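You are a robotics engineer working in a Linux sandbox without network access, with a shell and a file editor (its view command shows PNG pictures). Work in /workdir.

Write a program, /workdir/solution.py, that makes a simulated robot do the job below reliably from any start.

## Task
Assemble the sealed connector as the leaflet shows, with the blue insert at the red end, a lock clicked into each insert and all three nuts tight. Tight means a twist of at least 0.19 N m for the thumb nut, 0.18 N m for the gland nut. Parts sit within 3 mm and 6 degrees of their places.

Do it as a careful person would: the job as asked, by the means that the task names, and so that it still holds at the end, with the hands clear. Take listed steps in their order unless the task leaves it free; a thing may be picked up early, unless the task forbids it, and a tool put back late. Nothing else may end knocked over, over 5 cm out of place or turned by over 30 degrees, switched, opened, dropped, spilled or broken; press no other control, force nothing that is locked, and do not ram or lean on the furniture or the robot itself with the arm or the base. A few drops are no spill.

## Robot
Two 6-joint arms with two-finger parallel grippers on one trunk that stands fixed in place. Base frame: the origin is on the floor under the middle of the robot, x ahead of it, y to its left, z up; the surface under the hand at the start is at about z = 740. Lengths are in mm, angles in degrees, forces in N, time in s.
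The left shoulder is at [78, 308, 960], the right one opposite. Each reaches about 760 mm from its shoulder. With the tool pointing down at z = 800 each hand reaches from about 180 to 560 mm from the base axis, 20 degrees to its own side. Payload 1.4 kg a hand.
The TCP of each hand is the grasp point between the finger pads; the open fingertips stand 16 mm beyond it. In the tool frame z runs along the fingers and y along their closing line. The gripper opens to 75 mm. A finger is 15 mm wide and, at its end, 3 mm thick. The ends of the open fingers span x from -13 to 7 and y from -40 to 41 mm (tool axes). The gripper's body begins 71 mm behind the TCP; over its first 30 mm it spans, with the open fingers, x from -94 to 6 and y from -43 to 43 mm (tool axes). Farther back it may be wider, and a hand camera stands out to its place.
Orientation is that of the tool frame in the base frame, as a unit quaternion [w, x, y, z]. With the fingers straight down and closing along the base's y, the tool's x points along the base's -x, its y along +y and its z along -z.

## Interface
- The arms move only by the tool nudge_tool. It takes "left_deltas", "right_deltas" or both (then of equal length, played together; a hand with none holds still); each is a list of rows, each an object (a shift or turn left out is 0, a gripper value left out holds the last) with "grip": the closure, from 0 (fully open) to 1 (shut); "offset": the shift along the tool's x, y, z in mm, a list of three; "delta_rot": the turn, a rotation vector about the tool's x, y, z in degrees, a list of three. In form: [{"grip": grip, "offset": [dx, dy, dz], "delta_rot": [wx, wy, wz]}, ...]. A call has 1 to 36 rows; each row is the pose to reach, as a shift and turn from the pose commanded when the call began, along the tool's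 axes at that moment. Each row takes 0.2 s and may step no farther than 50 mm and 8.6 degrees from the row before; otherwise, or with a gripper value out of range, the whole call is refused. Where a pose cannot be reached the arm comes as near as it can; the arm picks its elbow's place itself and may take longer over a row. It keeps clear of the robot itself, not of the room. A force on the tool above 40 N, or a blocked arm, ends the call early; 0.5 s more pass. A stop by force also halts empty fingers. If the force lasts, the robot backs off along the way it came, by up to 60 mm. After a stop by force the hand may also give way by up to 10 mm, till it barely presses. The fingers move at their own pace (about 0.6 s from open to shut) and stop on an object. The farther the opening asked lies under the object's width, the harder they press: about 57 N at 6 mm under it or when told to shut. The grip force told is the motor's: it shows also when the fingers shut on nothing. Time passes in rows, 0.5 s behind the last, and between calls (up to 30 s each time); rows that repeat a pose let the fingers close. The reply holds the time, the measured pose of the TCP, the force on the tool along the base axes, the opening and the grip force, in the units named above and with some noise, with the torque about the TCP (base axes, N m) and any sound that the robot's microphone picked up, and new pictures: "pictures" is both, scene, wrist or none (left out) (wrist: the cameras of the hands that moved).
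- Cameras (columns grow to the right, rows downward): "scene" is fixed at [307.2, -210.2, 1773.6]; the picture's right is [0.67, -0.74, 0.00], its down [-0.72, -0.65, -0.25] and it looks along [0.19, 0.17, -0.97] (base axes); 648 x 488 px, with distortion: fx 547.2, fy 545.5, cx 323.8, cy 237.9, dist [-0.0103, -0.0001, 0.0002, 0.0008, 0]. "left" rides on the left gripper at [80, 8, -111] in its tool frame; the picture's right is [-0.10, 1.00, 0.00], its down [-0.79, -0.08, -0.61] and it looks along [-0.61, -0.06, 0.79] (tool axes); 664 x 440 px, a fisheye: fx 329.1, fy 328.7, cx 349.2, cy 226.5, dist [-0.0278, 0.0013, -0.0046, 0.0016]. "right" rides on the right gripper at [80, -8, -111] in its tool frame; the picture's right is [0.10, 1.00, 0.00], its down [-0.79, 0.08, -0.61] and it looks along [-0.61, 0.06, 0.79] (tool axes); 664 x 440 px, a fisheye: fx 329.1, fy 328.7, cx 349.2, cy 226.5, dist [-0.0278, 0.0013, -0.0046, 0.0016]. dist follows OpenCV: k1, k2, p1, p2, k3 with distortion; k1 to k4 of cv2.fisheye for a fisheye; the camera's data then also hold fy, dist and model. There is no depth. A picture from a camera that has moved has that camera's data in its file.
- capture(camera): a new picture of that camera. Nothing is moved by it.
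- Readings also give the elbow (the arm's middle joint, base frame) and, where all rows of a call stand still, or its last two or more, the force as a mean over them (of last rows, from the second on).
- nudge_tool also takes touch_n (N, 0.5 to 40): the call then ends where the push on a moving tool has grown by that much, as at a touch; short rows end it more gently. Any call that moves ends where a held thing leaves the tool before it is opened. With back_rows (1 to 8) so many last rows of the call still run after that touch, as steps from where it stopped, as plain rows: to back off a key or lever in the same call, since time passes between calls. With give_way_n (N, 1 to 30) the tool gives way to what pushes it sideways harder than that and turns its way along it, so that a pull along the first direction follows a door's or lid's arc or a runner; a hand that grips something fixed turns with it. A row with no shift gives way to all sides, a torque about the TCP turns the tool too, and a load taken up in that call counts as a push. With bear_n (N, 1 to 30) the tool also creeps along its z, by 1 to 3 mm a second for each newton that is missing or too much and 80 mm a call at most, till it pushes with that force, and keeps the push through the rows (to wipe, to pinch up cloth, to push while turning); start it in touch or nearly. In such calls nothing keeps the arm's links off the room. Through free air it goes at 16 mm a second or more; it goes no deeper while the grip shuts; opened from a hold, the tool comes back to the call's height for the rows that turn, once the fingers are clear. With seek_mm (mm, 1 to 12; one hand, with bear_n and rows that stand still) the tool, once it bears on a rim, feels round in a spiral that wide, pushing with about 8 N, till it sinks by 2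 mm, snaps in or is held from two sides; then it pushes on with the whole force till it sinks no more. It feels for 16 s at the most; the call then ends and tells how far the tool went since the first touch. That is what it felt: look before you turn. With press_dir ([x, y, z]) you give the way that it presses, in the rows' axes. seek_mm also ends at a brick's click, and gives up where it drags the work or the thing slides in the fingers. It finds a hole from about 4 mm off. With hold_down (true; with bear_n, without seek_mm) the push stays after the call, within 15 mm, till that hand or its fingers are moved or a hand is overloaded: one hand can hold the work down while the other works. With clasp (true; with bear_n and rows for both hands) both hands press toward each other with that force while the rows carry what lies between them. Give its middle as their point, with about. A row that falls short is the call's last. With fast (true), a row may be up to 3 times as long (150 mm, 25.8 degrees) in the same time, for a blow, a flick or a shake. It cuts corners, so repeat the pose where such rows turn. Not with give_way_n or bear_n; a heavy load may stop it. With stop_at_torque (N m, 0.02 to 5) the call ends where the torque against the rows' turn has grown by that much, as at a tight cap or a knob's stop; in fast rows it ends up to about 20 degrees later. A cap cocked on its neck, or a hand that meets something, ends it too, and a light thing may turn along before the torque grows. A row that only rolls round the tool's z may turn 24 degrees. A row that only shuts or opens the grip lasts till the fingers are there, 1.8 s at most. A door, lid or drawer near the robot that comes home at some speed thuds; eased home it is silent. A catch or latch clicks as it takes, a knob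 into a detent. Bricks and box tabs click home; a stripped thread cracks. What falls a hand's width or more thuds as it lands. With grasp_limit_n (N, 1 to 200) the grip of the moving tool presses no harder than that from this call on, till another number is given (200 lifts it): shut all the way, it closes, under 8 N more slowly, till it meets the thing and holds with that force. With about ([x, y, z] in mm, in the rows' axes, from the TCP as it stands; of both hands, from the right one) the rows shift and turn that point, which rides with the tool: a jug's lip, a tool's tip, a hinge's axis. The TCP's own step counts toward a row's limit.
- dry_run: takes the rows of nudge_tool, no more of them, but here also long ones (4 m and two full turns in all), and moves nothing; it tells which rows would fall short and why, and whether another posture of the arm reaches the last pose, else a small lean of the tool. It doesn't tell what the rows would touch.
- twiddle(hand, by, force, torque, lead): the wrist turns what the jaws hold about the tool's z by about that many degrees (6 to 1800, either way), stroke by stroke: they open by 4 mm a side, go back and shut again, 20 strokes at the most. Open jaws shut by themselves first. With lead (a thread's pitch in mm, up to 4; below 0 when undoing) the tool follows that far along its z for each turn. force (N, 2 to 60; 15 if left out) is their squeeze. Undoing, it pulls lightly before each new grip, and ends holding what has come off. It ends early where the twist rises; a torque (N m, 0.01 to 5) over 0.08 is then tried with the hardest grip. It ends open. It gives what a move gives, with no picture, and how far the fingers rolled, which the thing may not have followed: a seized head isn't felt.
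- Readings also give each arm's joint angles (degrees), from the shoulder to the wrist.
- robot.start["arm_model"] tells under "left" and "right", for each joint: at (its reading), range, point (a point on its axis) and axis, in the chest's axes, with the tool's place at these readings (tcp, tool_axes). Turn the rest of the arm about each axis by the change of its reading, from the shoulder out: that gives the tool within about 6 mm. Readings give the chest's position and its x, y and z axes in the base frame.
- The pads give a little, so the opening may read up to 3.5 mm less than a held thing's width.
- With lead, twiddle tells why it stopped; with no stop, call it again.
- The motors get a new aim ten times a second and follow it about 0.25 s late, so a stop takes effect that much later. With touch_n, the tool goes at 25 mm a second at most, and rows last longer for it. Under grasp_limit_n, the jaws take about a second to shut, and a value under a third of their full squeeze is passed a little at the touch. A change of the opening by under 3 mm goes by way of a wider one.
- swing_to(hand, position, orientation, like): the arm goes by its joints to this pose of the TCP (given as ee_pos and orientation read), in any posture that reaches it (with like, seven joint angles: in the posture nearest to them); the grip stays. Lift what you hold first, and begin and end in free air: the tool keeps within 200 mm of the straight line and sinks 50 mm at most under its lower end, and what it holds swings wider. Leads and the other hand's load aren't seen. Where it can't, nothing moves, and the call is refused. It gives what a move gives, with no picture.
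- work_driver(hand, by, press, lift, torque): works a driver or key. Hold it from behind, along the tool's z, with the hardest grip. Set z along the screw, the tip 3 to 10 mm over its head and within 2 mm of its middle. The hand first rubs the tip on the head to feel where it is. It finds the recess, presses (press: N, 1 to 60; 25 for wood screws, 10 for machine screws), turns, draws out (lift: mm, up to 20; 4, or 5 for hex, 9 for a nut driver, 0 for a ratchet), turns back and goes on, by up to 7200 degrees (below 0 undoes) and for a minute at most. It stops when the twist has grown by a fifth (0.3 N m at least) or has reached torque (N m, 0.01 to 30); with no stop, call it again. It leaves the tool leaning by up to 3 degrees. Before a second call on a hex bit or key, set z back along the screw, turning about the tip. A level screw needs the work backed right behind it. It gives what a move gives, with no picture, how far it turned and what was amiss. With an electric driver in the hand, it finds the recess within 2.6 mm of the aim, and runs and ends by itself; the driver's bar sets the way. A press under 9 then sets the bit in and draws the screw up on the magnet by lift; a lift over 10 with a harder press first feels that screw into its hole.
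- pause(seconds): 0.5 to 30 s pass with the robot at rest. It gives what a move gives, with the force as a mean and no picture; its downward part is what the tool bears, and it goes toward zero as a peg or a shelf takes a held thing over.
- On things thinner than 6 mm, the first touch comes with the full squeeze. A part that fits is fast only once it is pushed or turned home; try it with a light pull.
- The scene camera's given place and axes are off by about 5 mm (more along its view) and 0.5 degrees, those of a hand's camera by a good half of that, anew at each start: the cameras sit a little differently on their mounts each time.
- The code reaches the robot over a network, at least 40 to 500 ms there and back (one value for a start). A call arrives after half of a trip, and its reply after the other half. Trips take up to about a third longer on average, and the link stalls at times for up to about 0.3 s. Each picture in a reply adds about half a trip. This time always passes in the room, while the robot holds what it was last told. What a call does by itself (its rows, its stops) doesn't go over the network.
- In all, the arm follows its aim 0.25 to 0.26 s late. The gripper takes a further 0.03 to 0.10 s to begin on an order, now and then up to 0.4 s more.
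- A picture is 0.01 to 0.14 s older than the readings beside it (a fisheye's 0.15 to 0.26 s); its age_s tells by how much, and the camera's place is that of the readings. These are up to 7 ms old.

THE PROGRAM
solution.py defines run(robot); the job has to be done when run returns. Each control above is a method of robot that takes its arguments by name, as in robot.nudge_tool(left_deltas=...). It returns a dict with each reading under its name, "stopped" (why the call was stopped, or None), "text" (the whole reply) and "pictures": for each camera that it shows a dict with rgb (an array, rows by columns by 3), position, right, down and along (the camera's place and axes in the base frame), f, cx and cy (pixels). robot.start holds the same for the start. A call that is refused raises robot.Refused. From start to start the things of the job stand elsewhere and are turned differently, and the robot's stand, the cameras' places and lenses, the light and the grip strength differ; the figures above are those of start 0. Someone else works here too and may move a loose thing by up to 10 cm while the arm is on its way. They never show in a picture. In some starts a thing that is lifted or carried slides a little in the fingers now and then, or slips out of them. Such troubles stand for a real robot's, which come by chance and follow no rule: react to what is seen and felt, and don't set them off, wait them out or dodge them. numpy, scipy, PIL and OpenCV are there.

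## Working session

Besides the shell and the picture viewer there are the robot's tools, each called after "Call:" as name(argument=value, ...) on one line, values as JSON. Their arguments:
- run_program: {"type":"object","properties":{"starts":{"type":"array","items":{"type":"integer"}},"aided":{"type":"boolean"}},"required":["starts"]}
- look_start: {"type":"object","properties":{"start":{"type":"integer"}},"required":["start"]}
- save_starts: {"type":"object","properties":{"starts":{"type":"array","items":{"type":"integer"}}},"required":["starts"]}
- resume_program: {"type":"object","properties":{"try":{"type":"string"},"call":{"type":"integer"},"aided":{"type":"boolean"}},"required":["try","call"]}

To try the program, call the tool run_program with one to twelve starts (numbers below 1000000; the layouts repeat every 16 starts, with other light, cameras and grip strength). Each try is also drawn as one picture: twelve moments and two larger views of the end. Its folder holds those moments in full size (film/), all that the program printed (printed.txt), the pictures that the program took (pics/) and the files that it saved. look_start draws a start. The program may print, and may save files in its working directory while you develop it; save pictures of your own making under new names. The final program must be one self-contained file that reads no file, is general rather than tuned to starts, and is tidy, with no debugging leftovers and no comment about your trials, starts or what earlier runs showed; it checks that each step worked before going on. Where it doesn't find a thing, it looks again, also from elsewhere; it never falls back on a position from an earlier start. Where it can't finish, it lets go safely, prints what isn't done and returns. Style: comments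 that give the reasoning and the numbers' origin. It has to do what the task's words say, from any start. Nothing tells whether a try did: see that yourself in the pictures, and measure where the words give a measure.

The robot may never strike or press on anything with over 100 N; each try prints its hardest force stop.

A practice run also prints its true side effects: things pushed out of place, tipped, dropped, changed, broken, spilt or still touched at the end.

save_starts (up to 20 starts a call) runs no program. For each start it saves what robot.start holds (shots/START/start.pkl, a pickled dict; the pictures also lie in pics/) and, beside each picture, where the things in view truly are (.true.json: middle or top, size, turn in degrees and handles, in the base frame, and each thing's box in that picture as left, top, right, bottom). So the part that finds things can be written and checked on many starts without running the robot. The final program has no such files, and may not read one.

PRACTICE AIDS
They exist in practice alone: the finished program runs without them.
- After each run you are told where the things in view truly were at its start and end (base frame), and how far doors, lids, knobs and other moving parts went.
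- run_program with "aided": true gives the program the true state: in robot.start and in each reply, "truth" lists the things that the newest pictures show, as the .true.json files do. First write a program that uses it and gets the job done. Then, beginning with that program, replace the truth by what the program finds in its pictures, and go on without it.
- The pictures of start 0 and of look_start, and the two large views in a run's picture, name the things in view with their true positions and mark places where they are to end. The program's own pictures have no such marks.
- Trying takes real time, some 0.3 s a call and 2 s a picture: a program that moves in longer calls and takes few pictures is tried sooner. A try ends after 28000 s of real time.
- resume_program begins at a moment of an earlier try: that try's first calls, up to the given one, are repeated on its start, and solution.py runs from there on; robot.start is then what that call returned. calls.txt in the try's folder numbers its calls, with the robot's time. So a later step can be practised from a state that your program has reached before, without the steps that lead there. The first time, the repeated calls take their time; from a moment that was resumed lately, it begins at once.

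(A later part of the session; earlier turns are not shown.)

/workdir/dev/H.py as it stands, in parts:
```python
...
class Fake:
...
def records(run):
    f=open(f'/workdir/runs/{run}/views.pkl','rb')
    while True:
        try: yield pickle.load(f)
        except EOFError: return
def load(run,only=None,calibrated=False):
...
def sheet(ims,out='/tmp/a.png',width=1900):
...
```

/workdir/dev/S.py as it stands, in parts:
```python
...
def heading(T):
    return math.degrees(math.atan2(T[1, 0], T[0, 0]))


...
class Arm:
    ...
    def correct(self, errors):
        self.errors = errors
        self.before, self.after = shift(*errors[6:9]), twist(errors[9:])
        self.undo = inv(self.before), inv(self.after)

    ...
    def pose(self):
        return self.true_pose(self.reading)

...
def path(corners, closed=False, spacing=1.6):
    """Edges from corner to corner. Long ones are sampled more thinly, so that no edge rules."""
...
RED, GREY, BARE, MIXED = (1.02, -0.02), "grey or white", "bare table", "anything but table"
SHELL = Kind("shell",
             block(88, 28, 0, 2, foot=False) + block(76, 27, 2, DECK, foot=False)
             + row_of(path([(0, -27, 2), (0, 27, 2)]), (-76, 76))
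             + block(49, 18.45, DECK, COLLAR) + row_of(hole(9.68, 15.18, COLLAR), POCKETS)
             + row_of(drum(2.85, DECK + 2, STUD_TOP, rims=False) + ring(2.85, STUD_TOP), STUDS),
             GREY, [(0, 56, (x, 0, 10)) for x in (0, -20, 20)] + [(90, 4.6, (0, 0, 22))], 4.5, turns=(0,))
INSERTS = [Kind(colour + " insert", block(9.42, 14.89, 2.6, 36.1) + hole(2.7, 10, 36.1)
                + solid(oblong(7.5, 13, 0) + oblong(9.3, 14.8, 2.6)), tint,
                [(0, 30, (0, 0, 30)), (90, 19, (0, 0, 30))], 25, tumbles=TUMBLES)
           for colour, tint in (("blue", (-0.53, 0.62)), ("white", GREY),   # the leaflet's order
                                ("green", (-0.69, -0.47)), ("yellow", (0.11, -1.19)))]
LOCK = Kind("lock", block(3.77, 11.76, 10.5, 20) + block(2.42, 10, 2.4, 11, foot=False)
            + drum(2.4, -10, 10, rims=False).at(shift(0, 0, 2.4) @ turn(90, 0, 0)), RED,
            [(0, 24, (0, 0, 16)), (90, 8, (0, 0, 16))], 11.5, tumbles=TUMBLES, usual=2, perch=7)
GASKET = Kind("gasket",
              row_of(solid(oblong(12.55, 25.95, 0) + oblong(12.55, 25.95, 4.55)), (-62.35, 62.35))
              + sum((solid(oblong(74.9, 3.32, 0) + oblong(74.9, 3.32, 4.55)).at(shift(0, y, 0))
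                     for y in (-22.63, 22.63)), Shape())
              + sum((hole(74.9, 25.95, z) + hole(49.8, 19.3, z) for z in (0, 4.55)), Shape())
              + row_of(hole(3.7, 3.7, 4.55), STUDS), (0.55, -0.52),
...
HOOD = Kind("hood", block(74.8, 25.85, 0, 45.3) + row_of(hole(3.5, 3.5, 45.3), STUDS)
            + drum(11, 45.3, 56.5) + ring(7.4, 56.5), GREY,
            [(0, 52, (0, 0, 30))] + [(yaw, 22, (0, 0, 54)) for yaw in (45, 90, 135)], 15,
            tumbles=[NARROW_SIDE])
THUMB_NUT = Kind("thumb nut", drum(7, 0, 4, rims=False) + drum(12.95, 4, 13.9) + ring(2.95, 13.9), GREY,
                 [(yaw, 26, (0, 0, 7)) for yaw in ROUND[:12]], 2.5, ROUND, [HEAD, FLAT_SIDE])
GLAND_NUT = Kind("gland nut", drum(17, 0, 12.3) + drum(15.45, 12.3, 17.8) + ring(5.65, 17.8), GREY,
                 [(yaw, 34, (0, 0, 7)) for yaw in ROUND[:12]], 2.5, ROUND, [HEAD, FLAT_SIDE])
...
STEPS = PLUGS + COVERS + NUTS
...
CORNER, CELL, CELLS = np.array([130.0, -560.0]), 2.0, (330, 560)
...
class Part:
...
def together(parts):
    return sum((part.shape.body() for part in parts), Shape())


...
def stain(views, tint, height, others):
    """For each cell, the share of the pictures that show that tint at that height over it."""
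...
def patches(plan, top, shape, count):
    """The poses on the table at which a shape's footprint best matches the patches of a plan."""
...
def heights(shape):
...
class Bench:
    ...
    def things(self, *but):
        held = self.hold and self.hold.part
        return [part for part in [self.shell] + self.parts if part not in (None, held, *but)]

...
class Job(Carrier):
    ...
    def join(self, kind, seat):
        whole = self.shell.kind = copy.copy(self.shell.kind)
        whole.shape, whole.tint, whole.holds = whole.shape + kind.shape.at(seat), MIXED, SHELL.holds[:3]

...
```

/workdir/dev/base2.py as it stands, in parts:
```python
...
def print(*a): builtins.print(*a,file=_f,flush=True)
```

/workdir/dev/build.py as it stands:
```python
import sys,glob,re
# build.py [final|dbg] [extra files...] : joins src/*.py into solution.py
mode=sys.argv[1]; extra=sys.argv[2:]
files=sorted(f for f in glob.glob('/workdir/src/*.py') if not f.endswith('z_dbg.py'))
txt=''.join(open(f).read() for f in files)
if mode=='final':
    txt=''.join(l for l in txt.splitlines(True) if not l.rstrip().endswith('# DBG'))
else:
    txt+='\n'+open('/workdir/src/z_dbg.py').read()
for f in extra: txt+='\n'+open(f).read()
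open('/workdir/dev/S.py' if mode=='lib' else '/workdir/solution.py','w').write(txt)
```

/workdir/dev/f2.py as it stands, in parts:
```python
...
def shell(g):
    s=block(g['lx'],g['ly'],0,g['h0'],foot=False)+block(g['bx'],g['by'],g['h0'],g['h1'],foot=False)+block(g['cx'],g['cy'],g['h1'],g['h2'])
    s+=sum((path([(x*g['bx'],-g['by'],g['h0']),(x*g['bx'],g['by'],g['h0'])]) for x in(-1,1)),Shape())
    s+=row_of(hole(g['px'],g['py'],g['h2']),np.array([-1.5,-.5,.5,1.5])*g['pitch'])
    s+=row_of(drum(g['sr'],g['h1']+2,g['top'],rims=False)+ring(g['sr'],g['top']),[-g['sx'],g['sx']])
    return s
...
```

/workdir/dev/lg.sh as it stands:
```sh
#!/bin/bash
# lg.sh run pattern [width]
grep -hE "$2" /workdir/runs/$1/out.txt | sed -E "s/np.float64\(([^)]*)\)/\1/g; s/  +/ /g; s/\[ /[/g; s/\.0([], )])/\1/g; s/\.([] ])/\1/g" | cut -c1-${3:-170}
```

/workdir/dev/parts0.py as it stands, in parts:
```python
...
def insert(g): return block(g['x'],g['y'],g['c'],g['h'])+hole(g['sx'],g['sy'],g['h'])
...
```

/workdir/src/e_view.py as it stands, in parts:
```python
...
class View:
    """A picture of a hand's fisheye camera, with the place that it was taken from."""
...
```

Call:
run_program(starts=[16,20,17,25,26,27,28,29,30,31,18,22], aided=true)

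```text
start 16: the program ran to its end; ended at 1697 s after 876 calls; force stops 0; side effects: none; picture: runs/032_start16/film.png
truly, at the start (base frame, mm): connector shell middle [583.0, -84.0, 780.0], turned 71.0 degrees; blue contact insert middle [692.0, 17.0, 758.0], turned 180.0 degrees; white contact insert middle [359.0, 72.0, 758.0], turned -51.0 degrees; green contact insert middle [676.0, 118.0, 758.0], turned 74.0 degrees; yellow contact insert middle [388.0, 28.0, 758.0], turned -97.0 degrees; gasket middle [420.0, -117.0, 749.0], turned 16.0 degrees; connector hood middle [522.0, -284.0, 768.0], turned 87.0 degrees; insert lock middle [455.0, 111.0, 757.0], turned 5.0 degrees; insert lock middle [557.0, 209.0, 750.0], turned -104.0 degrees; insert lock middle [547.0, 118.0, 757.0], turned 5.0 degrees; insert lock middle [637.0, 138.0, 744.0], turned -176.0 degrees; thumb nut middle [387.0, -249.0, 747.0], turned 130.0 degrees; thumb nut middle [408.0, -335.0, 747.0], turned -165.0 degrees; gland nut middle [324.0, -277.0, 749.0], turned 158.0 degrees; gasket rest middle [393.0, -100.0, 746.0], turned -102.0 degrees; clothes peg middle [400.0, 330.0, 745.0], turned -10.0 degrees
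truly, at the end (base frame, mm): connector shell middle [426.0, -275.0, 780.0], turned 82.0 degrees; blue contact insert middle [421.0, -311.0, 764.0], turned 82.0 degrees; white contact insert middle [425.0, -287.0, 764.0], turned -98.0 degrees; green contact insert middle [428.0, -263.0, 764.0], turned 82.0 degrees; yellow contact insert middle [431.0, -239.0, 764.0], turned -98.0 degrees; gasket middle [426.0, -275.0, 758.0], turned 82.0 degrees; connector hood middle [426.0, -274.0, 789.0], turned -98.0 degrees; insert lock middle [421.0, -311.0, 782.0], turned -98.0 degrees; insert lock middle [428.0, -263.0, 782.0], turned -98.0 degrees; insert lock middle [425.0, -287.0, 782.0], turned -98.0 degrees; insert lock middle [431.0, -239.0, 782.0], turned -97.0 degrees; thumb nut middle [417.0, -338.0, 814.0], turned 125.0 degrees; thumb nut middle [435.0, -212.0, 814.0], turned -65.0 degrees; gland nut middle [426.0, -274.0, 817.0], turned 170.0 degrees; clothes peg middle [400.0, 330.0, 745.0], turned -10.0 degrees; peg tub middle [400.0, 205.0, 760.0], turned -90.0 degrees
fit the blue insert: the place for the blue insert is not free
The connector is assembled and its nuts are tight.

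start 20: the program ran to its end; ended at 2366 s after 967 calls; force stops 2, the hardest at 43 N; side effects: none; picture: runs/032_start20/film.png
truly, at the start (base frame, mm): connector shell middle [512.0, -73.0, 780.0], turned 60.0 degrees; blue contact insert middle [535.0, 55.0, 758.0], turned 161.0 degrees; white contact insert middle [495.0, 148.0, 758.0], turned -9.0 degrees; green contact insert middle [603.0, 206.0, 758.0], turned 96.0 degrees; yellow contact insert middle [502.0, 102.0, 758.0], turned 99.0 degrees; gasket middle [369.0, -118.0, 755.0], turned -91.0 degrees; connector hood middle [575.0, -236.0, 768.0], turned -8.0 degrees; insert lock middle [325.0, 255.0, 744.0], turned 95.0 degrees; insert lock middle [531.0, 287.0, 750.0], turned -156.0 degrees; insert lock middle [523.0, 243.0, 744.0], turned -17.0 degrees; insert lock middle [598.0, 155.0, 750.0], turned 93.0 degrees; thumb nut middle [373.0, -130.0, 747.0], turned 152.0 degrees; thumb nut middle [385.0, -205.0, 747.0], turned 180.0 degrees; gland nut middle [290.0, -127.0, 749.0], turned -17.0 degrees; clothes peg middle [350.0, 430.0, 745.0], turned -10.0 degrees; gasket rest middle [353.0, -15.0, 746.0], turned -90.0 degrees
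truly, at the end (base frame, mm): connector shell middle [390.0, -245.0, 780.0], turned 179.0 degrees; gasket middle [390.0, -245.0, 758.0], turned 179.0 degrees; connector hood middle [390.0, -245.0, 789.0], turned -1.0 degrees; thumb nut middle [326.0, -243.0, 814.0], turned 100.0 degrees; thumb nut middle [454.0, -246.0, 814.0], turned -129.0 degrees; gland nut middle [290.0, -127.0, 749.0], turned -17.0 degrees; clothes peg middle [350.0, 430.0, 745.0], turned -10.0 degrees; peg tub middle [353.0, 306.0, 760.0], turned -91.0 degrees; orange t-shirt middle [548.0, 547.0, 766.0], its own corners (two of the hem, then the upper outer ends) [[567.0, 546.0, 741.0], [515.0, 589.0, 741.0], [482.0, 616.0, 745.0], [635.0, 501.0, 741.0]], the middle of its top edge [508.0, 655.0, 741.0], 24% lying open; lock rack middle [464.0, 204.0, 748.0], turned -89.0 degrees
fit the white insert: row 1 steps farther than a row can; nothing moved
fit the green insert: the left arm was stopped on its way
fit the lock: the fingers did not close on the lock
fit the thumb nut: the right arm was stopped on its way
fit the thumb nut: the place for the thumb nut is not free
fit the thumb nut: the place for the thumb nut is not free
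fit the thumb nut: the place for the thumb nut is not free
fit the thumb nut: the place for the thumb nut is not free
fit the thumb nut: the place for the thumb nut is not free
fit the thumb nut: the place for the thumb nut is not free
fit the thumb nut: the place for the thumb nut is not free
tighten the thumb nut: the fingers did not close on the thumb nut
tighten the thumb nut: the fingers did not close on the thumb nut
tighten the thumb nut: the fingers did not close on the thumb nut
tighten the thumb nut: the fingers did not close on the thumb nut
tighten the thumb nut: the fingers did not close on the thumb nut
tighten the thumb nut: the fingers did not close on the thumb nut
tighten the thumb nut: the fingers did not close on the thumb nut
tighten the thumb nut: the fingers did not close on the thumb nut
Not done: tighten the thumb nut; fit the gland nut; tighten the gland nut

start 17: the program ran to its end; ended at 1761 s after 914 calls; force stops 0; side effects: none; picture: runs/032_start17/film.png
truly, at the start (base frame, mm): connector shell middle [527.0, 37.0, 780.0], turned -164.0 degrees; blue contact insert middle [592.0, 123.0, 758.0], turned -113.0 degrees; white contact insert middle [309.0, 194.0, 758.0], turned 179.0 degrees; green contact insert middle [520.0, 168.0, 758.0], turned 81.0 degrees; yellow contact insert middle [374.0, 173.0, 758.0], turned -79.0 degrees; gasket middle [333.0, 88.0, 745.0], turned 22.0 degrees; connector hood middle [518.0, -129.0, 768.0], turned 88.0 degrees; insert lock middle [422.0, 168.0, 750.0], turned 99.0 degrees; insert lock middle [352.0, 216.0, 750.0], turned 29.0 degrees; insert lock middle [465.0, 319.0, 750.0], turned 168.0 degrees; insert lock middle [634.0, 268.0, 750.0], turned 61.0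 degrees; thumb nut middle [455.0, -56.0, 747.0], turned -134.0 degrees; thumb nut middle [393.0, -93.0, 747.0], turned -33.0 degrees; gland nut middle [315.0, -122.0, 749.0], turned -80.0 degrees; gasket rest middle [353.0, 35.0, 746.0], turned -90.0 degrees; clothes peg middle [350.0, 480.0, 745.0], turned -10.0 degrees
truly, at the end (base frame, mm): connector shell middle [376.0, -185.0, 780.0], turned 172.0 degrees; blue contact insert middle [411.0, -190.0, 764.0], turned 172.0 degrees; white contact insert middle [388.0, -186.0, 764.0], turned -8.0 degrees; green contact insert middle [364.0, -183.0, 764.0], turned -8.0 degrees; yellow contact insert middle [340.0, -180.0, 764.0], turned 172.0 degrees; gasket middle [376.0, -185.0, 758.0], turned -8.0 degrees; connector hood middle [376.0, -185.0, 789.0], turned -8.0 degrees; insert lock middle [388.0, -186.0, 782.0], turned -8.0 degrees; insert lock middle [411.0, -190.0, 782.0], turned 174.0 degrees; insert lock middle [340.0, -180.0, 782.0], turned -8.0 degrees; thumb nut middle [312.0, -176.0, 814.0], turned -160.0 degrees; thumb nut middle [439.0, -194.0, 814.0], turned -93.0 degrees; gland nut middle [376.0, -185.0, 817.0], turned -110.0 degrees; peg tub middle [350.0, 355.0, 760.0], turned -90.0 degrees; clothes peg middle [350.0, 480.0, 745.0], turned -10.0 degrees; lock rack middle [460.0, 257.0, 748.0], turned -90.0 degrees
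The connector is assembled and its nuts are tight.

start 25: the program ran to its end; ended at 2261 s after 1034 calls; force stops 0; side effects: none; picture: runs/032_start25/film.png
truly, at the start (base frame, mm): connector shell middle [555.0, -44.0, 780.0], turned 0.0 degrees; blue contact insert middle [451.0, 75.0, 758.0], turned 13.0 degrees; white contact insert middle [515.0, 105.0, 758.0], turned -18.0 degrees; green contact insert middle [635.0, 60.0, 758.0], turned 163.0 degrees; yellow contact insert middle [448.0, 18.0, 758.0], turned -118.0 degrees; gasket middle [283.0, -63.0, 742.0], turned -82.0 degrees; connector hood middle [551.0, -193.0, 768.0], turned -16.0 degrees; insert lock middle [386.0, 209.0, 757.0], turned -3.0 degrees; insert lock middle [585.0, 101.0, 750.0], turned -147.0 degrees; insert lock middle [505.0, 305.0, 750.0], turned 159.0 degrees; insert lock middle [572.0, 29.0, 750.0], turned -152.0 degrees; thumb nut middle [394.0, -174.0, 747.0], turned 86.0 degrees; thumb nut middle [298.0, -178.0, 747.0], turned 44.0 degrees; gland nut middle [367.0, -240.0, 749.0], turned -97.0 degrees; gasket rest middle [353.0, -15.0, 746.0], turned -90.0 degrees; peg tub middle [350.0, 305.0, 760.0], turned -90.0 degrees
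truly, at the end (base frame, mm): connector shell middle [450.0, -238.0, 780.0], turned -12.0 degrees; blue contact insert middle [415.0, -230.0, 764.0], turned -12.0 degrees; white contact insert middle [438.0, -235.0, 764.0], turned -12.0 degrees; green contact insert middle [462.0, -240.0, 764.0], turned -12.0 degrees; yellow contact insert middle [485.0, -245.0, 764.0], turned 168.0 degrees; gasket middle [450.0, -238.0, 758.0], turned 168.0 degrees; connector hood middle [450.0, -238.0, 789.0], turned -12.0 degrees; insert lock middle [486.0, -245.0, 783.0], turned -12.0 degrees; insert lock middle [462.0, -240.0, 782.0], turned 168.0 degrees; insert lock middle [438.0, -235.0, 782.0], turned 168.0 degrees; insert lock middle [415.0, -230.0, 782.0], turned 168.0 degrees; thumb nut middle [388.0, -225.0, 814.0], turned -59.0 degrees; thumb nut middle [513.0, -251.0, 814.0], turned -76.0 degrees; gland nut middle [450.0, -238.0, 817.0], turned 119.0 degrees; clothes peg middle [350.0, 430.0, 745.0], turned -10.0 degrees; peg tub middle [350.0, 305.0, 760.0], turned -90.0 degrees
fit the blue insert: the fingers did not close on the blue insert
tighten the thumb nut: the shell is not where it was
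The connector is assembled and its nuts are tight.

start 26: the program ran to its end; ended at 1497 s after 797 calls; force stops 0; side effects: none; picture: runs/032_start26/film.png
truly, at the start (base frame, mm): connector shell middle [462.0, -68.0, 780.0], turned -96.0 degrees; blue contact insert middle [469.0, 110.0, 758.0], turned 169.0 degrees; white contact insert middle [238.0, 33.0, 758.0], turned 165.0 degrees; green contact insert middle [589.0, -4.0, 758.0], turned 45.0 degrees; yellow contact insert middle [358.0, -2.0, 758.0], turned -154.0 degrees; gasket middle [268.0, 161.0, 742.0], turned 86.0 degrees; connector hood middle [486.0, -215.0, 768.0], turned -7.0 degrees; insert lock middle [335.0, 93.0, 750.0], turned -99.0 degrees; insert lock middle [496.0, 159.0, 750.0], turned 75.0 degrees; insert lock middle [400.0, 79.0, 750.0], turned 123.0 degrees; insert lock middle [547.0, 110.0, 750.0], turned 177.0 degrees; thumb nut middle [368.0, -188.0, 747.0], turned 45.0 degrees; thumb nut middle [310.0, -144.0, 747.0], turned -113.0 degrees; gland nut middle [240.0, -71.0, 749.0], turned -141.0 degrees; gasket rest middle [303.0, -15.0, 746.0], turned -90.0 degrees; lock rack middle [410.0, 207.0, 748.0], turned -90.0 degrees
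truly, at the end (base frame, mm): connector shell middle [402.0, -66.0, 780.0], turned -64.0 degrees; blue contact insert middle [386.0, -33.0, 764.0], turned 116.0 degrees; white contact insert middle [397.0, -55.0, 764.0], turned 116.0 degrees; green contact insert middle [408.0, -77.0, 764.0], turned 116.0 degrees; yellow contact insert middle [418.0, -98.0, 764.0], turned 116.0 degrees; gasket middle [403.0, -66.0, 758.0], turned 116.0 degrees; connector hood middle [402.0, -66.0, 789.0], turned 117.0 degrees; insert lock middle [386.0, -33.0, 782.0], turned -64.0 degrees; insert lock middle [418.0, -98.0, 782.0], turned -63.0 degrees; insert lock middle [397.0, -55.0, 782.0], turned 116.0 degrees; insert lock middle [408.0, -77.0, 782.0], turned 115.0 degrees; thumb nut middle [374.0, -9.0, 814.0], turned 4.0 degrees; thumb nut middle [431.0, -123.0, 814.0], turned 147.0 degrees; gland nut middle [402.0, -66.0, 817.0], turned 36.0 degrees; clothes peg middle [300.0, 430.0, 745.0], turned -10.0 degrees; peg tub middle [300.0, 305.0, 760.0], turned -90.0 degrees
The connector is assembled and its nuts are tight.

start 27: the program ran to its end; ended at 1336 s after 673 calls; force stops 0; side effects: none; picture: runs/032_start27/film.png
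truly, at the start (base frame, mm): connector shell middle [479.0, -82.0, 780.0], turned -106.0 degrees; blue contact insert middle [432.0, 88.0, 758.0], turned 2.0 degrees; white contact insert middle [239.0, 23.0, 758.0], turned -139.0 degrees; green contact insert middle [524.0, 49.0, 758.0], turned 40.0 degrees; yellow contact insert middle [310.0, 47.0, 758.0], turned 172.0 degrees; gasket middle [353.0, -121.0, 754.0], turned -69.0 degrees; connector hood middle [488.0, -253.0, 768.0], turned 1.0 degrees; insert lock middle [361.0, 54.0, 750.0], turned 97.0 degrees; insert lock middle [300.0, 105.0, 750.0], turned -35.0 degrees; insert lock middle [526.0, 97.0, 750.0], turned -60.0 degrees; insert lock middle [460.0, 231.0, 750.0], turned 152.0 degrees; thumb nut middle [234.0, -125.0, 747.0], turned 169.0 degrees; thumb nut middle [244.0, -202.0, 747.0], turned 10.0 degrees; gland nut middle [283.0, -261.0, 749.0], turned 147.0 degrees; clothes peg middle [300.0, 380.0, 745.0], turned -10.0 degrees; peg tub middle [300.0, 255.0, 760.0], turned -90.0 degrees
truly, at the end (base frame, mm): connector shell middle [436.0, -117.0, 780.0], turned -73.0 degrees; blue contact insert middle [425.0, -83.0, 764.0], turned 107.0 degrees; white contact insert middle [432.0, -106.0, 764.0], turned -72.0 degrees; green contact insert middle [439.0, -129.0, 764.0], turned 107.0 degrees; yellow contact insert middle [447.0, -152.0, 764.0], turned -73.0 degrees; gasket middle [352.0, -121.0, 754.0], turned -68.0 degrees; connector hood middle [488.0, -253.0, 768.0], turned 1.0 degrees; insert lock middle [425.0, -83.0, 782.0], turned 107.0 degrees; insert lock middle [360.0, -242.0, 750.0], turned -166.0 degrees; insert lock middle [526.0, 97.0, 750.0], turned -60.0 degrees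; insert lock middle [460.0, 231.0, 750.0], turned 152.0 degrees; thumb nut middle [234.0, -125.0, 747.0], turned 169.0 degrees; thumb nut middle [244.0, -202.0, 747.0], turned 10.0 degrees; gland nut middle [283.0, -261.0, 749.0], turned 147.0 degrees; clothes peg middle [300.0, 380.0, 745.0], turned -10.0 degrees; peg tub middle [300.0, 255.0, 760.0], turned -90.0 degrees
fit the lock: the lock stands 2 mm too high
fit the lock: no lock was found
fit the lock: the lock does not go in
fit the lock: the lock does not go in
fit the lock: the lock does not go in
fit the lock: the lock does not go in
fit the lock: the lock does not go in
fit the lock: the lock does not go in
Not done: fit the lock; fit the lock; fit the lock; fit the lock; click the locks home; fit the gasket; fit the hood; fit the thumb nut; tighten the thumb nut; fit the thumb nut; tighten the thumb nut; fit the gland nut; tighten the gland nut

start 28: the program ran to its end; ended at 1791 s after 891 calls; force stops 0; side effects: none; picture: runs/032_start28/film.png
truly, at the start (base frame, mm): connector shell middle [577.0, -58.0, 780.0], turned -60.0 degrees; blue contact insert middle [605.0, 62.0, 758.0], turned -96.0 degrees; white contact insert middle [377.0, 44.0, 758.0], turned -128.0 degrees; green contact insert middle [473.0, 7.0, 758.0], turned 18.0 degrees; yellow contact insert middle [506.0, 79.0, 758.0], turned -131.0 degrees; gasket middle [391.0, -108.0, 749.0], turned 54.0 degrees; connector hood middle [566.0, -239.0, 768.0], turned 9.0 degrees; insert lock middle [356.0, 97.0, 750.0], turned -131.0 degrees; insert lock middle [573.0, 208.0, 750.0], turned 24.0 degrees; insert lock middle [515.0, 215.0, 750.0], turned -156.0 degrees; insert lock middle [631.0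, 105.0, 750.0], turned 12.0 degrees; thumb nut middle [443.0, -278.0, 747.0], turned 77.0 degrees; thumb nut middle [325.0, -287.0, 747.0], turned -123.0 degrees; gland nut middle [277.0, -187.0, 749.0], turned -135.0 degrees; gasket rest middle [353.0, -65.0, 746.0], turned -90.0 degrees; clothes peg middle [350.0, 380.0, 745.0], turned -10.0 degrees
truly, at the end (base frame, mm): connector shell middle [293.0, -22.0, 780.0], turned -90.0 degrees; blue contact insert middle [293.0, 15.0, 764.0], turned -90.0 degrees; white contact insert middle [293.0, -9.0, 764.0], turned -90.0 degrees; green contact insert middle [369.0, -236.0, 749.0], turned -71.0 degrees; yellow contact insert middle [293.0, -57.0, 764.0], turned 90.0 degrees; gasket middle [389.0, -107.0, 749.0], turned 55.0 degrees; connector hood middle [566.0, -239.0, 768.0], turned 9.0 degrees; insert lock middle [293.0, 15.0, 782.0], turned -91.0 degrees; insert lock middle [296.0, -32.0, 758.0], turned 90.0 degrees; insert lock middle [293.0, -9.0, 782.0], turned 90.0 degrees; insert lock middle [403.0, -218.0, 750.0], turned -165.0 degrees; thumb nut middle [331.0, -219.0, 747.0], turned -41.0 degrees; thumb nut middle [325.0, -287.0, 747.0], turned -123.0 degrees; gland nut middle [277.0, -187.0, 749.0], turned -135.0 degrees; clothes peg middle [350.0, 380.0, 745.0], turned -10.0 degrees; peg tub middle [350.0, 255.0, 760.0], turned -90.0 degrees
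fit the lock: the lock does not go in
fit the lock: the lock is not at its seat
fit the lock: no lock was found
fit the lock: the lock does not go in
fit the lock: the shell is not where it was
fit the lock: the place for the lock is not free
fit the lock: the lock is not at its seat
fit the lock: the lock does not go in
Not done: fit the lock; fit the lock; click the locks home; fit the gasket; fit the hood; fit the thumb nut; tighten the thumb nut; fit the thumb nut; tighten the thumb nut; fit the gland nut; tighten the gland nut

start 29: the program ran to its end; ended at 796 s after 387 calls; force stops 1, the hardest at 57 N; side effects: none; picture: runs/032_start29/film.png
truly, at the start (base frame, mm): connector shell middle [489.0, 25.0, 780.0], turned -93.0 degrees; blue contact insert middle [614.0, 89.0, 758.0], turned 22.0 degrees; white contact insert middle [325.0, 163.0, 758.0], turned 128.0 degrees; green contact insert middle [560.0, 31.0, 758.0], turned 40.0 degrees; yellow contact insert middle [433.0, 205.0, 758.0], turned -82.0 degrees; gasket middle [339.0, 18.0, 753.0], turned 49.0 degrees; connector hood middle [615.0, -122.0, 768.0], turned 84.0 degrees; insert lock middle [307.0, 217.0, 750.0], turned -123.0 degrees; insert lock middle [325.0, 258.0, 750.0], turned -155.0 degrees; insert lock middle [383.0, 199.0, 750.0], turned -4.0 degrees; insert lock middle [486.0, 313.0, 750.0], turned 73.0 degrees; thumb nut middle [410.0, -75.0, 747.0], turned -124.0 degrees; thumb nut middle [454.0, -178.0, 747.0], turned 65.0 degrees; gland nut middle [333.0, -131.0, 749.0], turned 166.0 degrees; gasket rest middle [353.0, 35.0, 746.0], turned -90.0 degrees; lock rack middle [460.0, 257.0, 748.0], turned -90.0 degrees
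truly, at the end (base frame, mm): connector shell middle [520.0, -122.0, 780.0], turned -90.0 degrees; blue contact insert middle [614.0, 89.0, 758.0], turned 22.0 degrees; white contact insert middle [325.0, 163.0, 758.0], turned 128.0 degrees; green contact insert middle [560.0, 31.0, 758.0], turned 40.0 degrees; yellow contact insert middle [433.0, 205.0, 758.0], turned -82.0 degrees; gasket middle [434.0, 27.0, 745.0], turned 165.0 degrees; connector hood middle [615.0, -122.0, 768.0], turned 84.0 degrees; insert lock middle [307.0, 217.0, 750.0], turned -123.0 degrees; insert lock middle [325.0, 258.0, 750.0], turned -155.0 degrees; insert lock middle [383.0, 199.0, 750.0], turned -4.0 degrees; insert lock middle [486.0, 313.0, 750.0], turned 73.0 degrees; thumb nut middle [341.0, -183.0, 747.0], turned 19.0 degrees; thumb nut middle [455.0, -177.0, 747.0], turned 66.0 degrees; gland nut middle [333.0, -131.0, 749.0], turned 166.0 degrees; peg tub middle [350.0, 355.0, 760.0], turned -90.0 degrees; clothes peg middle [350.0, 480.0, 745.0], turned -10.0 degrees
fit the blue insert: the shell has slipped
fit the blue insert: the right arm was stopped on its way
fit the blue insert: the fingers did not close on the gland nut
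fit the blue insert: the fingers did not close on the gasket
fit the blue insert: the fingers did not close on the gasket
fit the blue insert: the fingers did not close on the gasket
fit the blue insert: the place for the shell is not free
fit the blue insert: the shell could not be brought into reach
Not done: fit the blue insert; fit the white insert; fit the green insert; fit the yellow insert; fit the lock; fit the lock; fit the lock; fit the lock; click the locks home; fit the gasket; fit the hood; fit the thumb nut; tighten the thumb nut; fit the thumb nut; tighten the thumb nut; fit the gland nut; tighten the gland nut

start 30: the program ran to its end; ended at 1885 s after 874 calls; force stops 0; side effects: none; picture: runs/032_start30/film.png
truly, at the start (base frame, mm): connector shell middle [533.0, -23.0, 780.0], turned 173.0 degrees; blue contact insert middle [603.0, 121.0, 758.0], turned 9.0 degrees; white contact insert middle [383.0, 111.0, 758.0], turned 117.0 degrees; green contact insert middle [535.0, 58.0, 758.0], turned 169.0 degrees; yellow contact insert middle [430.0, 68.0, 758.0], turned -86.0 degrees; gasket middle [329.0, -6.0, 749.0], turned 103.0 degrees; connector hood middle [538.0, -131.0, 768.0], turned 163.0 degrees; insert lock middle [371.0, 163.0, 757.0], turned 1.0 degrees; insert lock middle [417.0, 164.0, 757.0], turned 1.0 degrees; insert lock middle [556.0, 132.0, 750.0], turned -75.0 degrees; insert lock middle [596.0, 56.0, 750.0], turned -5.0 degrees; thumb nut middle [471.0, -249.0, 747.0], turned -36.0 degrees; thumb nut middle [301.0, -117.0, 747.0], turned 171.0 degrees; gland nut middle [331.0, -184.0, 749.0], turned -27.0 degrees; peg tub middle [350.0, 255.0, 760.0], turned -90.0 degrees; lock rack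 middle [440.0, 164.0, 748.0], turned -89.0 degrees
truly, at the end (base frame, mm): connector shell middle [429.0, -241.0, 780.0], turned -152.0 degrees; blue contact insert middle [461.0, -224.0, 764.0], turned 28.0 degrees; white contact insert middle [439.0, -235.0, 764.0], turned -152.0 degrees; green contact insert middle [418.0, -247.0, 764.0], turned -152.0 degrees; yellow contact insert middle [397.0, -258.0, 764.0], turned -152.0 degrees; gasket middle [429.0, -241.0, 758.0], turned 28.0 degrees; connector hood middle [430.0, -240.0, 789.0], turned -151.0 degrees; insert lock middle [461.0, -224.0, 782.0], turned 29.0 degrees; insert lock middle [439.0, -235.0, 782.0], turned 28.0 degrees; insert lock middle [418.0, -247.0, 782.0], turned 27.0 degrees; insert lock middle [397.0, -258.0, 782.0], turned 27.0 degrees; thumb nut middle [485.0, -210.0, 814.0], turned -153.0 degrees; thumb nut middle [373.0, -271.0, 814.0], turned 44.0 degrees; gland nut middle [430.0, -240.0, 817.0], turned -53.0 degrees; clothes peg middle [350.0, 380.0, 745.0], turned -10.0 degrees; peg tub middle [350.0, 255.0, 760.0], turned -90.0 degrees
The connector is assembled and its nuts are tight.

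start 31: the program ran to its end; ended at 2075 s after 962 calls; force stops 0; side effects: none; picture: runs/032_start31/film.png
truly, at the start (base frame, mm): connector shell middle [487.0, -56.0, 780.0], turned 72.0 degrees; blue contact insert middle [466.0, 78.0, 758.0], turned -111.0 degrees; white contact insert middle [342.0, 158.0, 758.0], turned -47.0 degrees; green contact insert middle [587.0, 90.0, 758.0], turned -19.0 degrees; yellow contact insert middle [463.0, 138.0, 758.0], turned 40.0 degrees; gasket middle [326.0, 46.0, 745.0], turned 16.0 degrees; connector hood middle [634.0, -29.0, 768.0], turned 62.0 degrees; insert lock middle [289.0, 158.0, 750.0], turned -4.0 degrees; insert lock middle [367.0, 208.0, 750.0], turned -31.0 degrees; insert lock middle [512.0, 195.0, 757.0], turned -2.0 degrees; insert lock middle [520.0, 344.0, 750.0], turned 134.0 degrees; thumb nut middle [373.0, -121.0, 747.0], turned 12.0 degrees; thumb nut middle [358.0, -212.0, 747.0], turned 176.0 degrees; gland nut middle [295.0, -156.0, 749.0], turned 27.0 degrees; clothes peg middle [350.0, 430.0, 745.0], turned -10.0 degrees; gasket rest middle [353.0, -15.0, 746.0], turned -90.0 degrees
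truly, at the end (base frame, mm): connector shell middle [436.0, -174.0, 780.0], turned 98.0 degrees; blue contact insert middle [441.0, -210.0, 764.0], turned 98.0 degrees; white contact insert middle [438.0, -186.0, 764.0], turned 98.0 degrees; green contact insert middle [435.0, -162.0, 764.0], turned 98.0 degrees; yellow contact insert middle [431.0, -139.0, 764.0], turned -82.0 degrees; gasket middle [437.0, -175.0, 758.0], turned 98.0 degrees; connector hood middle [437.0, -174.0, 789.0], turned 98.0 degrees; insert lock middle [441.0, -210.0, 782.0], turned 96.0 degrees; insert lock middle [435.0, -162.0, 782.0], turned 98.0 degrees; insert lock middle [431.0, -139.0, 782.0], turned 98.0 degrees; insert lock middle [438.0, -186.0, 782.0], turned -82.0 degrees; thumb nut middle [445.0, -238.0, 814.0], turned -98.0 degrees; thumb nut middle [428.0, -111.0, 814.0], turned 106.0 degrees; gland nut middle [437.0, -174.0, 817.0], turned -45.0 degrees; clothes peg middle [350.0, 430.0, 745.0], turned -10.0 degrees; peg tub middle [350.0, 305.0, 760.0], turned -90.0 degrees
fit the blue insert: the fingers did not close on the thumb nut
fit the hood: the place for the hood is not free
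The connector is assembled and its nuts are tight.

start 18: the program ran to its end; ended at 780 s after 194 calls; force stops 0; side effects: none; picture: runs/032_start18/film.png
truly, at the start (base frame, mm): connector shell middle [533.0, -62.0, 780.0], turned 0.0 degrees; blue contact insert middle [501.0, 39.0, 758.0], turned -90.0 degrees; white contact insert middle [326.0, 2.0, 758.0], turned 19.0 degrees; green contact insert middle [550.0, 41.0, 758.0], turned -20.0 degrees; yellow contact insert middle [447.0, 49.0, 758.0], turned 9.0 degrees; gasket middle [366.0, -119.0, 754.0], turned 102.0 degrees; connector hood middle [542.0, -286.0, 768.0], turned 168.0 degrees; insert lock middle [391.0, 107.0, 757.0], turned 0.0 degrees; insert lock middle [352.0, 58.0, 750.0], turned -90.0 degrees; insert lock middle [483.0, 107.0, 757.0], turned 0.0 degrees; insert lock middle [605.0, 76.0, 750.0], turned -177.0 degrees; thumb nut middle [293.0, -170.0, 747.0], turned -168.0 degrees; thumb nut middle [292.0, -343.0, 747.0], turned -35.0 degrees; gland nut middle [323.0, -269.0, 749.0], turned 28.0 degrees; clothes peg middle [350.0, 330.0, 745.0], turned -10.0 degrees; gasket rest middle [353.0, -115.0, 746.0], turned -90.0 degrees
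truly, at the end (base frame, mm): connector shell middle [516.0, -72.0, 780.0], turned 12.0 degrees; blue contact insert middle [501.0, 39.0, 758.0], turned -90.0 degrees; white contact insert middle [326.0, 2.0, 758.0], turned 19.0 degrees; green contact insert middle [550.0, 41.0, 758.0], turned -20.0 degrees; yellow contact insert middle [447.0, 49.0, 758.0], turned 9.0 degrees; gasket middle [366.0, -119.0, 754.0], turned 102.0 degrees; connector hood middle [542.0, -286.0, 768.0], turned 168.0 degrees; insert lock middle [391.0, 107.0, 757.0], turned 0.0 degrees; insert lock middle [352.0, 58.0, 750.0], turned -90.0 degrees; insert lock middle [483.0, 107.0, 757.0], turned 0.0 degrees; insert lock middle [605.0, 76.0, 750.0], turned -177.0 degrees; thumb nut middle [293.0, -170.0, 747.0], turned -168.0 degrees; thumb nut middle [292.0, -343.0, 747.0], turned -35.0 degrees; gland nut middle [323.0, -269.0, 749.0], turned 28.0 degrees; clothes peg middle [350.0, 330.0, 745.0], turned -10.0 degrees; peg tub middle [350.0, 205.0, 760.0], turned -90.0 degrees
fit the blue insert: the right arm was stopped on its way
fit the blue insert: no shell was found
fit the blue insert: no shell was found
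fit the blue insert: no shell was found
fit the blue insert: no shell was found
fit the blue insert: no shell was found
fit the blue insert: no shell was found
fit the blue insert: no shell was found
Not done: fit the blue insert; fit the white insert; fit the green insert; fit the yellow insert; fit the lock; fit the lock; fit the lock; fit the lock; click the locks home; fit the gasket; fit the hood; fit the thumb nut; tighten the thumb nut; fit the thumb nut; tighten the thumb nut; fit the gland nut; tighten the gland nut

start 22: the program ran to its end; ended at 908 s after 470 calls; force stops 2, the hardest at 50 N; side effects: insert lock is still touched; picture: runs/032_start22/film.png
truly, at the start (base frame, mm): connector shell middle [554.0, -58.0, 780.0], turned -148.0 degrees; blue contact insert middle [509.0, 53.0, 758.0], turned 32.0 degrees; white contact insert middle [353.0, 47.0, 758.0], turned 5.0 degrees; green contact insert middle [570.0, 70.0, 758.0], turned -101.0 degrees; yellow contact insert middle [414.0, 86.0, 758.0], turned -62.0 degrees; gasket middle [331.0, -131.0, 750.0], turned 16.0 degrees; connector hood middle [564.0, -204.0, 768.0], turned 19.0 degrees; insert lock middle [296.0, 76.0, 750.0], turned 22.0 degrees; insert lock middle [453.0, 239.0, 750.0], turned 173.0 degrees; insert lock middle [483.0, 157.0, 757.0], turned 0.0 degrees; insert lock middle [480.0, 106.0, 750.0], turned 43.0 degrees; thumb nut middle [426.0, -56.0, 747.0], turned -86.0 degrees; thumb nut middle [400.0, -229.0, 747.0], turned -118.0 degrees; gland nut middle [321.0, -244.0, 749.0], turned -82.0 degrees; gasket rest middle [351.0, -74.0, 746.0], turned -92.0 degrees; peg tub middle [350.0, 255.0, 760.0], turned -90.0 degrees
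truly, at the end (base frame, mm): connector shell middle [414.0, -193.0, 780.0], turned -133.0 degrees; blue contact insert middle [439.0, -167.0, 764.0], turned 47.0 degrees; white contact insert middle [422.0, -184.0, 764.0], turned 47.0 degrees; green contact insert middle [406.0, -201.0, 764.0], turned -133.0 degrees; yellow contact insert middle [389.0, -219.0, 764.0], turned 47.0 degrees; gasket middle [333.0, -134.0, 745.0], turned 14.0 degrees; connector hood middle [564.0, -204.0, 768.0], turned 19.0 degrees; insert lock middle [439.0, -167.0, 782.0], turned 46.0 degrees; insert lock middle [406.0, -201.0, 782.0], turned 47.0 degrees; insert lock middle [266.0, 433.0, 964.0], turned -179.0 degrees; insert lock middle [422.0, -184.0, 782.0], turned 47.0 degrees; thumb nut middle [426.0, -56.0, 747.0], turned -86.0 degrees; thumb nut middle [299.0, 21.0, 747.0], turned -70.0 degrees; gland nut middle [297.0, -59.0, 749.0], turned -117.0 degrees; clothes peg middle [350.0, 380.0, 745.0], turned -10.0 degrees; peg tub middle [359.0, 269.0, 760.0], turned -99.0 degrees
fit the lock: the shell is not where it was
fit the lock: the place for the lock is not free
fit the lock: the place for the lock is not free
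fit the lock: the place for the lock is not free
fit the lock: the place for the lock is not free
fit the lock: the place for the lock is not free
fit the lock: the place for the lock is not free
fit the lock: the place for the lock is not free
let go: the place for the lock is not free
let go: the place for the lock is not free
let go: the place for the lock is not free
Not done: fit the lock; click the locks home; fit the gasket; fit the hood; fit the thumb nut; tighten the thumb nut; fit the thumb nut; tighten the thumb nut; fit the gland nut; tighten the gland nut
```

```bash
sort -k4 -n /tmp/mon.txt | tail -1; awk 'NR%16==0{print $1,$4,$9}' /tmp/mon.txt | tr '\n' ';'; cd /workdir/dev; echo; ./lg.sh 032_start18 "[A-Z]{3}" 200 | grep -v FOUND | head -24
```

```text
22:17:49 Mem: 3984 3003 718 13 499 980 4.31 11.80 7.95 2/188 9788
22:11:48 2883 22.04;22:19:49 2910 1.27;22:27:49 2847 0.93;22:35:49 2233 0.71;22:43:50 2256 0.60;22:51:50 2077 1.03;22:59:50 1595 0.59;23:07:50 976 0.20;23:15:51 532 0.04;23:23:51 308 0.02;23:31:52 302 0.00;23:39:53 303 0.00;
[0] TASK find the parts 0
[40] HUNT white insert [(0.9, 311, 2, 741, 0)]
[40] TASK fit the blue insert 0
[40] PICK shell right cost 3.9 pitch 15 w 56 at [520 -63 740] 0 to [440 -130 740] 105
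[41] CONFIRM shell 0.86 [0.5 2.8 -0.5 -0 0 0 ] TRUE [533, -62, 780] yaw 0 tilt 0 foot 740.0
[47] HAND 0.8 0.8 504 [-0.5 -0.1 0.4] [-0.4 0.1 -0.3] 55.4
[48] SETBACK fit the blue insert the right arm was stopped on its way 
[52] HUNT shell [(0.18, 682, -239, 743, 1), (0.15, 751, 131, 740, 0), (0.05, 247, -27, 738, 1)]
[54] HUNT shell [(0.15, 751, 131, 740, 0), (0.15, 686, -234, 741, 2), (0.1, 761, -235, 748, 2)]
[69] HUNT shell [(0.22, 732, 144, 741, 0), (0.17, 682, -240, 742, 1), (0.1, 679, 55, 740, 0)]
[69] SETBACK fit the blue insert no shell was found 
[70] CONFIRM shell 0.14 [5.3 7.4 -3.8 1.2 0 -5.7] TRUE [516, -72, 780] yaw 12 tilt 0 foot 740.0
[73] HUNT shell [(0.18, 684, -239, 744, 1), (0.15, 749, 148, 740, 0), (0.06, 257, -19, 742, 0)]
[75] HUNT shell [(0.21, 687, -241, 742, 1), (0.15, 749, 148, 740, 0), (0.15, 698, -78, 741, 1)]
[90] HUNT shell [(0.2, 735, 132, 736, 1), (0.16, 685, -242, 743, 1), (0.12, 683, -54, 735, 1)]
[90] SETBACK fit the blue insert no shell was found 
[91] CONFIRM shell 0.12 [7.7 -0.7 3.4 -0.4 0.3 -4.8] TRUE [516, -72, 780] yaw 12 tilt 0 foot 740.0
[94] HUNT shell [(0.18, 683, -239, 743, 2), (0.15, 750, 141, 742, 0), (0.06, 248, -14, 744, 0)]
[96] HUNT shell [(0.19, 684, -240, 741, 1), (0.15, 750, 141, 742, 0), (0.14, 698, -66, 740, 0)]
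[110] HUNT shell [(0.2, 684, -240, 743, 1), (0.14, 704, 98, 739, 1), (0.12, 657, -181, 740, 2)]
[110] SETBACK fit the blue insert no shell was found 
[111] CONFIRM shell 0.14 [4.5 6.3 -2.3 0.5 0.9 -5.9] TRUE [516, -72, 780] yaw 12 tilt 0 foot 740.0
[114] HUNT shell [(0.19, 693, -241, 740, 2), (0.17, 748, 147, 741, 0), (0.06, 254, -18, 740, 0)]
[116] HUNT shell [(0.21, 680, -237, 744, 1), (0.17, 748, 147, 741, 0), (0.14, 689, -79, 745, 0)]
```

```bash
cd /workdir/dev; cat > seg.sh <<'E'
#!/bin/bash
# seg.sh run from to [width] [pattern]
awk -F'[][]' -v a=$2 -v b=$3 '$2>=a && $2<=b' /workdir/runs/$1/out.txt | grep -E "${5:-.}" | sed -E "s/np.float64\(([^)]*)\)/\1/g; s/  +/ /g; s/\[ /[/g; s/ \]/]/g; s/\.0([], )])/\1/g; s/\.([] ])/\1/g" | cut -c1-${4:-200}
E
chmod +x seg.sh; ./seg.sh 032_start18 28 48 330
```

```text
[28] l 11 at [334.5 48.2 876.4] err [0.5 0.8 0.3 -0 -0.3 -0.1] F [0.6 -0.9 -0.2] w 75 
[28] view 21
[29] l 8 at [438.9 53.2 877.9] err [2.2 1 0.6 0 -0.3 0] F [-1.9 1.8 0.1] w 75 
[29] view 22
[30] l 10 at [439.1 209.3 875.6] err [-3.2 -1.2 -1.6 0.1 0.4 -0.2] F [2 -0.4 -0.2] w 75 
[30] view 23
[31] l 8 at [537.2 218.1 874.8] err [-0.2 -0 0.4 -0.1 0 0.1] F [-1.2 0.1 -0.3] w 75 
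[31] view 24
[32] l 9 at [515 70.7 870.3] err [-0.2 -0 -1.2 -0.1 0.1 0.1] F [1.8 -1.2 -0.1] w 75 
[32] view 25
[33] l 18 at [272.2 430.7 986.3] err [2.2 0.7 1.3 0.1 -0 0.1] F [1.9 0.5 0.1] w 75 
[34] l 1 at [272.2 430.7 986.3] err [2.2 0.7 1.3 0.1 -0 0.1] F [0.8 0.6 0.3] w 75 
[35] r 12 at [343.4 -215.5 895] err [-0.8 -0.7 0.2 0.1 -0.4 -0.1] F [-1.2 -0 0] w 75 
[35] view 26
[36] r 10 at [307.8 -48.1 896.7] err [0.9 1 1.3 -0.1 0.2 -0] F [-1.2 -0.8 -0.3] w 75 
[36] view 27
[37] r 8 at [417.2 -54 892.8] err [1 -0.3 -0.2 0.1 -0.3 0.2] F [-1.5 -1.5 -0.7] w 75 
[37] view 28
[38] r 10 at [436 -234.8 894.7] err [0.4 -0.7 -0.7 -0.4 0.3 -0.3] F [-0.6 -0.3 -0.4] w 75 
[38] view 29
[39] r 7 at [509.6 -222.3 890.7] err [-1.4 -0 0.6 0.2 0.3 0.1] F [-0.8 -0.3 -0.2] w 75 
[39] view 30
[40] r 9 at [494.7 -86.8 885.7] err [-1.6 -1.1 -0.4 0.1 0.1 -0.2] F [-1.5 -0.5 -0.4] w 75 
[40] view 31
[40] HUNT white insert [(0.9, 311, 2, 741, 0)]
[40] TASK fit the blue insert 0
[40] PICK shell right cost 3.9 pitch 15 w 56 at [520 -63 740] 0 to [440 -130 740] 105
[41] r 9 at [499.4 -61.5 807.6] err [1.3 1.5 0.8 0.3 -0.1 0.5] F [0.4 -0.1 0.2] w 70 
[41] view 32
[41] CONFIRM shell 0.86 [0.5 2.8 -0.5 -0 0 0] TRUE [533, -62, 780] yaw 0 tilt 0 foot 740.0
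[42] r 1 at [499.6 -60.5 785.4] err [1 -0.3 -0 -0.1 -0.2 -0.1] F [0.4 0.7 -0.7] w 70 
[43] r 3 at [498.3 -60.5 767.5] err [-0.3 -0.3 0.1 -0.1 -0.2 -0.1] F [-0.2 0.1 0.1] w 70 
[44] r 4 at [498.6 -60.4 760] err [-0 -0.3 -1.4 -0.4 0.1 -0.2] F [-1.3 -0.5 -0.3] w 70 
[45] r 1 at [498.8 -60.4 760.4] err [0.2 0 0.4 0.2 -0.2 0] F [1.9 1.1 1.6] w 55.4 
[46] r 2 at [498.8 -60.4 760.4] err [0 0 0 0 0 0] F [1.5 1 1.6] w 55.4 
[47] r 4 at [496.4 -62.2 786.1] err [-2.3 -1.8 -4.3 -0.4 0.7 -0] F [2.5 1.1 -2.6] w 55.4 
[47] view 33
[47] HAND 0.8 0.8 504 [-0.5 -0.1 0.4] [-0.4 0.1 -0.3] 55.4
[48] r 18 at [470.7 -113.8 804.7] err [25.1 37.7 4 -6.4 1.3 -58.3] F [-1.1 -0.6 0.7] w 0 stopped in row 10 (right hand): the held thing left the tool; the commanded pose is now the measured one
[48] SETBACK fit the blue insert the right arm was stopped on its way 
```

```bash
cd /workdir/dev; export OMP_NUM_THREADS=1; cat > R.py <<'E'
# rebuild the job's state at a call of a run
from H import *
KINDS={k.name:k for k in [SHELL,LOCK,GASKET,HOOD,THUMB_NUT,GLAND_NUT]+INSERTS}
def states(run):
    f=open(f'/workdir/runs/{run}/states.pkl','rb')
    while True:
        try: yield pickle.load(f)
        except EOFError: return
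def job(run,call,joined=0):
    s=[s for s in states(run) if s['call']<=call][-1]
    j=Job(Fake(pickle.load(open(f'/workdir/runs/{run}/start.pkl','rb'))))
    for a,e,m,c in zip(j.arms,s['errors'],s['mount'],s['colour']): a.correct(e); a.mount=m; a.table_colour=c
    j.shell=Part(SHELL,s['shell']); j.parts=[Part(KINDS[n],p) for n,p in s['parts']]
    j.clutter=cv2.imdecode(s['clutter'],0).astype(np.float32); j.top=cv2.imdecode(s['top'],0)>0
    j.main=[a for a in j.arms if a.side==s['main']][0]; j.failed=s['failed']; j.state=s; j.home=j.shell.pose[:3,3]
    for k,seat in STEPS[:joined]: j.join(k,seat)
    return j
def pics(run,j,idx):
    out={}; A={a.side:a for a in j.arms}
    for i,v in enumerate(records(run)):
        if i in idx:
            a=A[v['side']]; a.reading=v['reading']; a.opening=v['opening']
            d=dict(v['data']); d['rgb']=cv2.imdecode(d['rgb'],1); w=View(d,a); w.truth=v['truth']; w.call=v['call']; out[i]=w
        if i>=max(idx): break
    return [out[i] for i in idx]
def topmap(j,extra=()):
    c=j.clutter; h=heights(together(j.things()))
    im=np.dstack([np.clip(h*3+60*(h>0),0,255),j.top*40,np.clip(c*4+80*(c>0),0,255)]).astype(np.uint8)
    im=cv2.resize(im,None,fx=2,fy=2,interpolation=0)
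    for sh in extra:
        for _,cs in sh.solids: cv2.polylines(im,[cv2.convexHull(((cs[:,:2]-CORNER)[:,::-1]).astype(np.int32))],True,(255,255,255),1)
    return im[60:600,160:1040][::-1,::-1].copy()
S.log=lambda *a:0
E
cat > /tmp/t.py <<'E'
import sys; sys.path.insert(0,'/workdir/dev')
from R import *
j=job('032_start18',48); V=pics('032_start18',j,[34,35,36,37])
others=together(j.things(j.shell)); shape=SHELL.shape
plan=stain(V,GREY,0.6*80.5,others)
print([ (p[:2,3].round(),round(heading(p))) for p in patches(plan,j.top,shape,5)])
plan2=stain(V,GREY,14,others)
print([ (p[:2,3].round(),round(heading(p))) for p in patches(plan2,j.top,shape,5)])
f=lambda p:cv2.cvtColor((p[::-1,::-1]*255).astype(np.uint8),cv2.COLOR_GRAY2BGR)
sheet([v.data['rgb'][...,::-1] for v in V[:2]]+[f(plan),f(plan2)],width=1400)
E
python /tmp/t.py
```

```text
[(array([746., 138.]), 45), (array([ 684., -234.]), 160), (array([508., -82.]), 10), (array([662.,  46.]), 80), (array([686., -68.]), 45)]
[(array([508., -72.]), 10), (array([ 678., -178.]), 80), (array([ 724., -252.]), 160), (array([704.,  68.]), 85), (array([694., -28.]), 85)]
```

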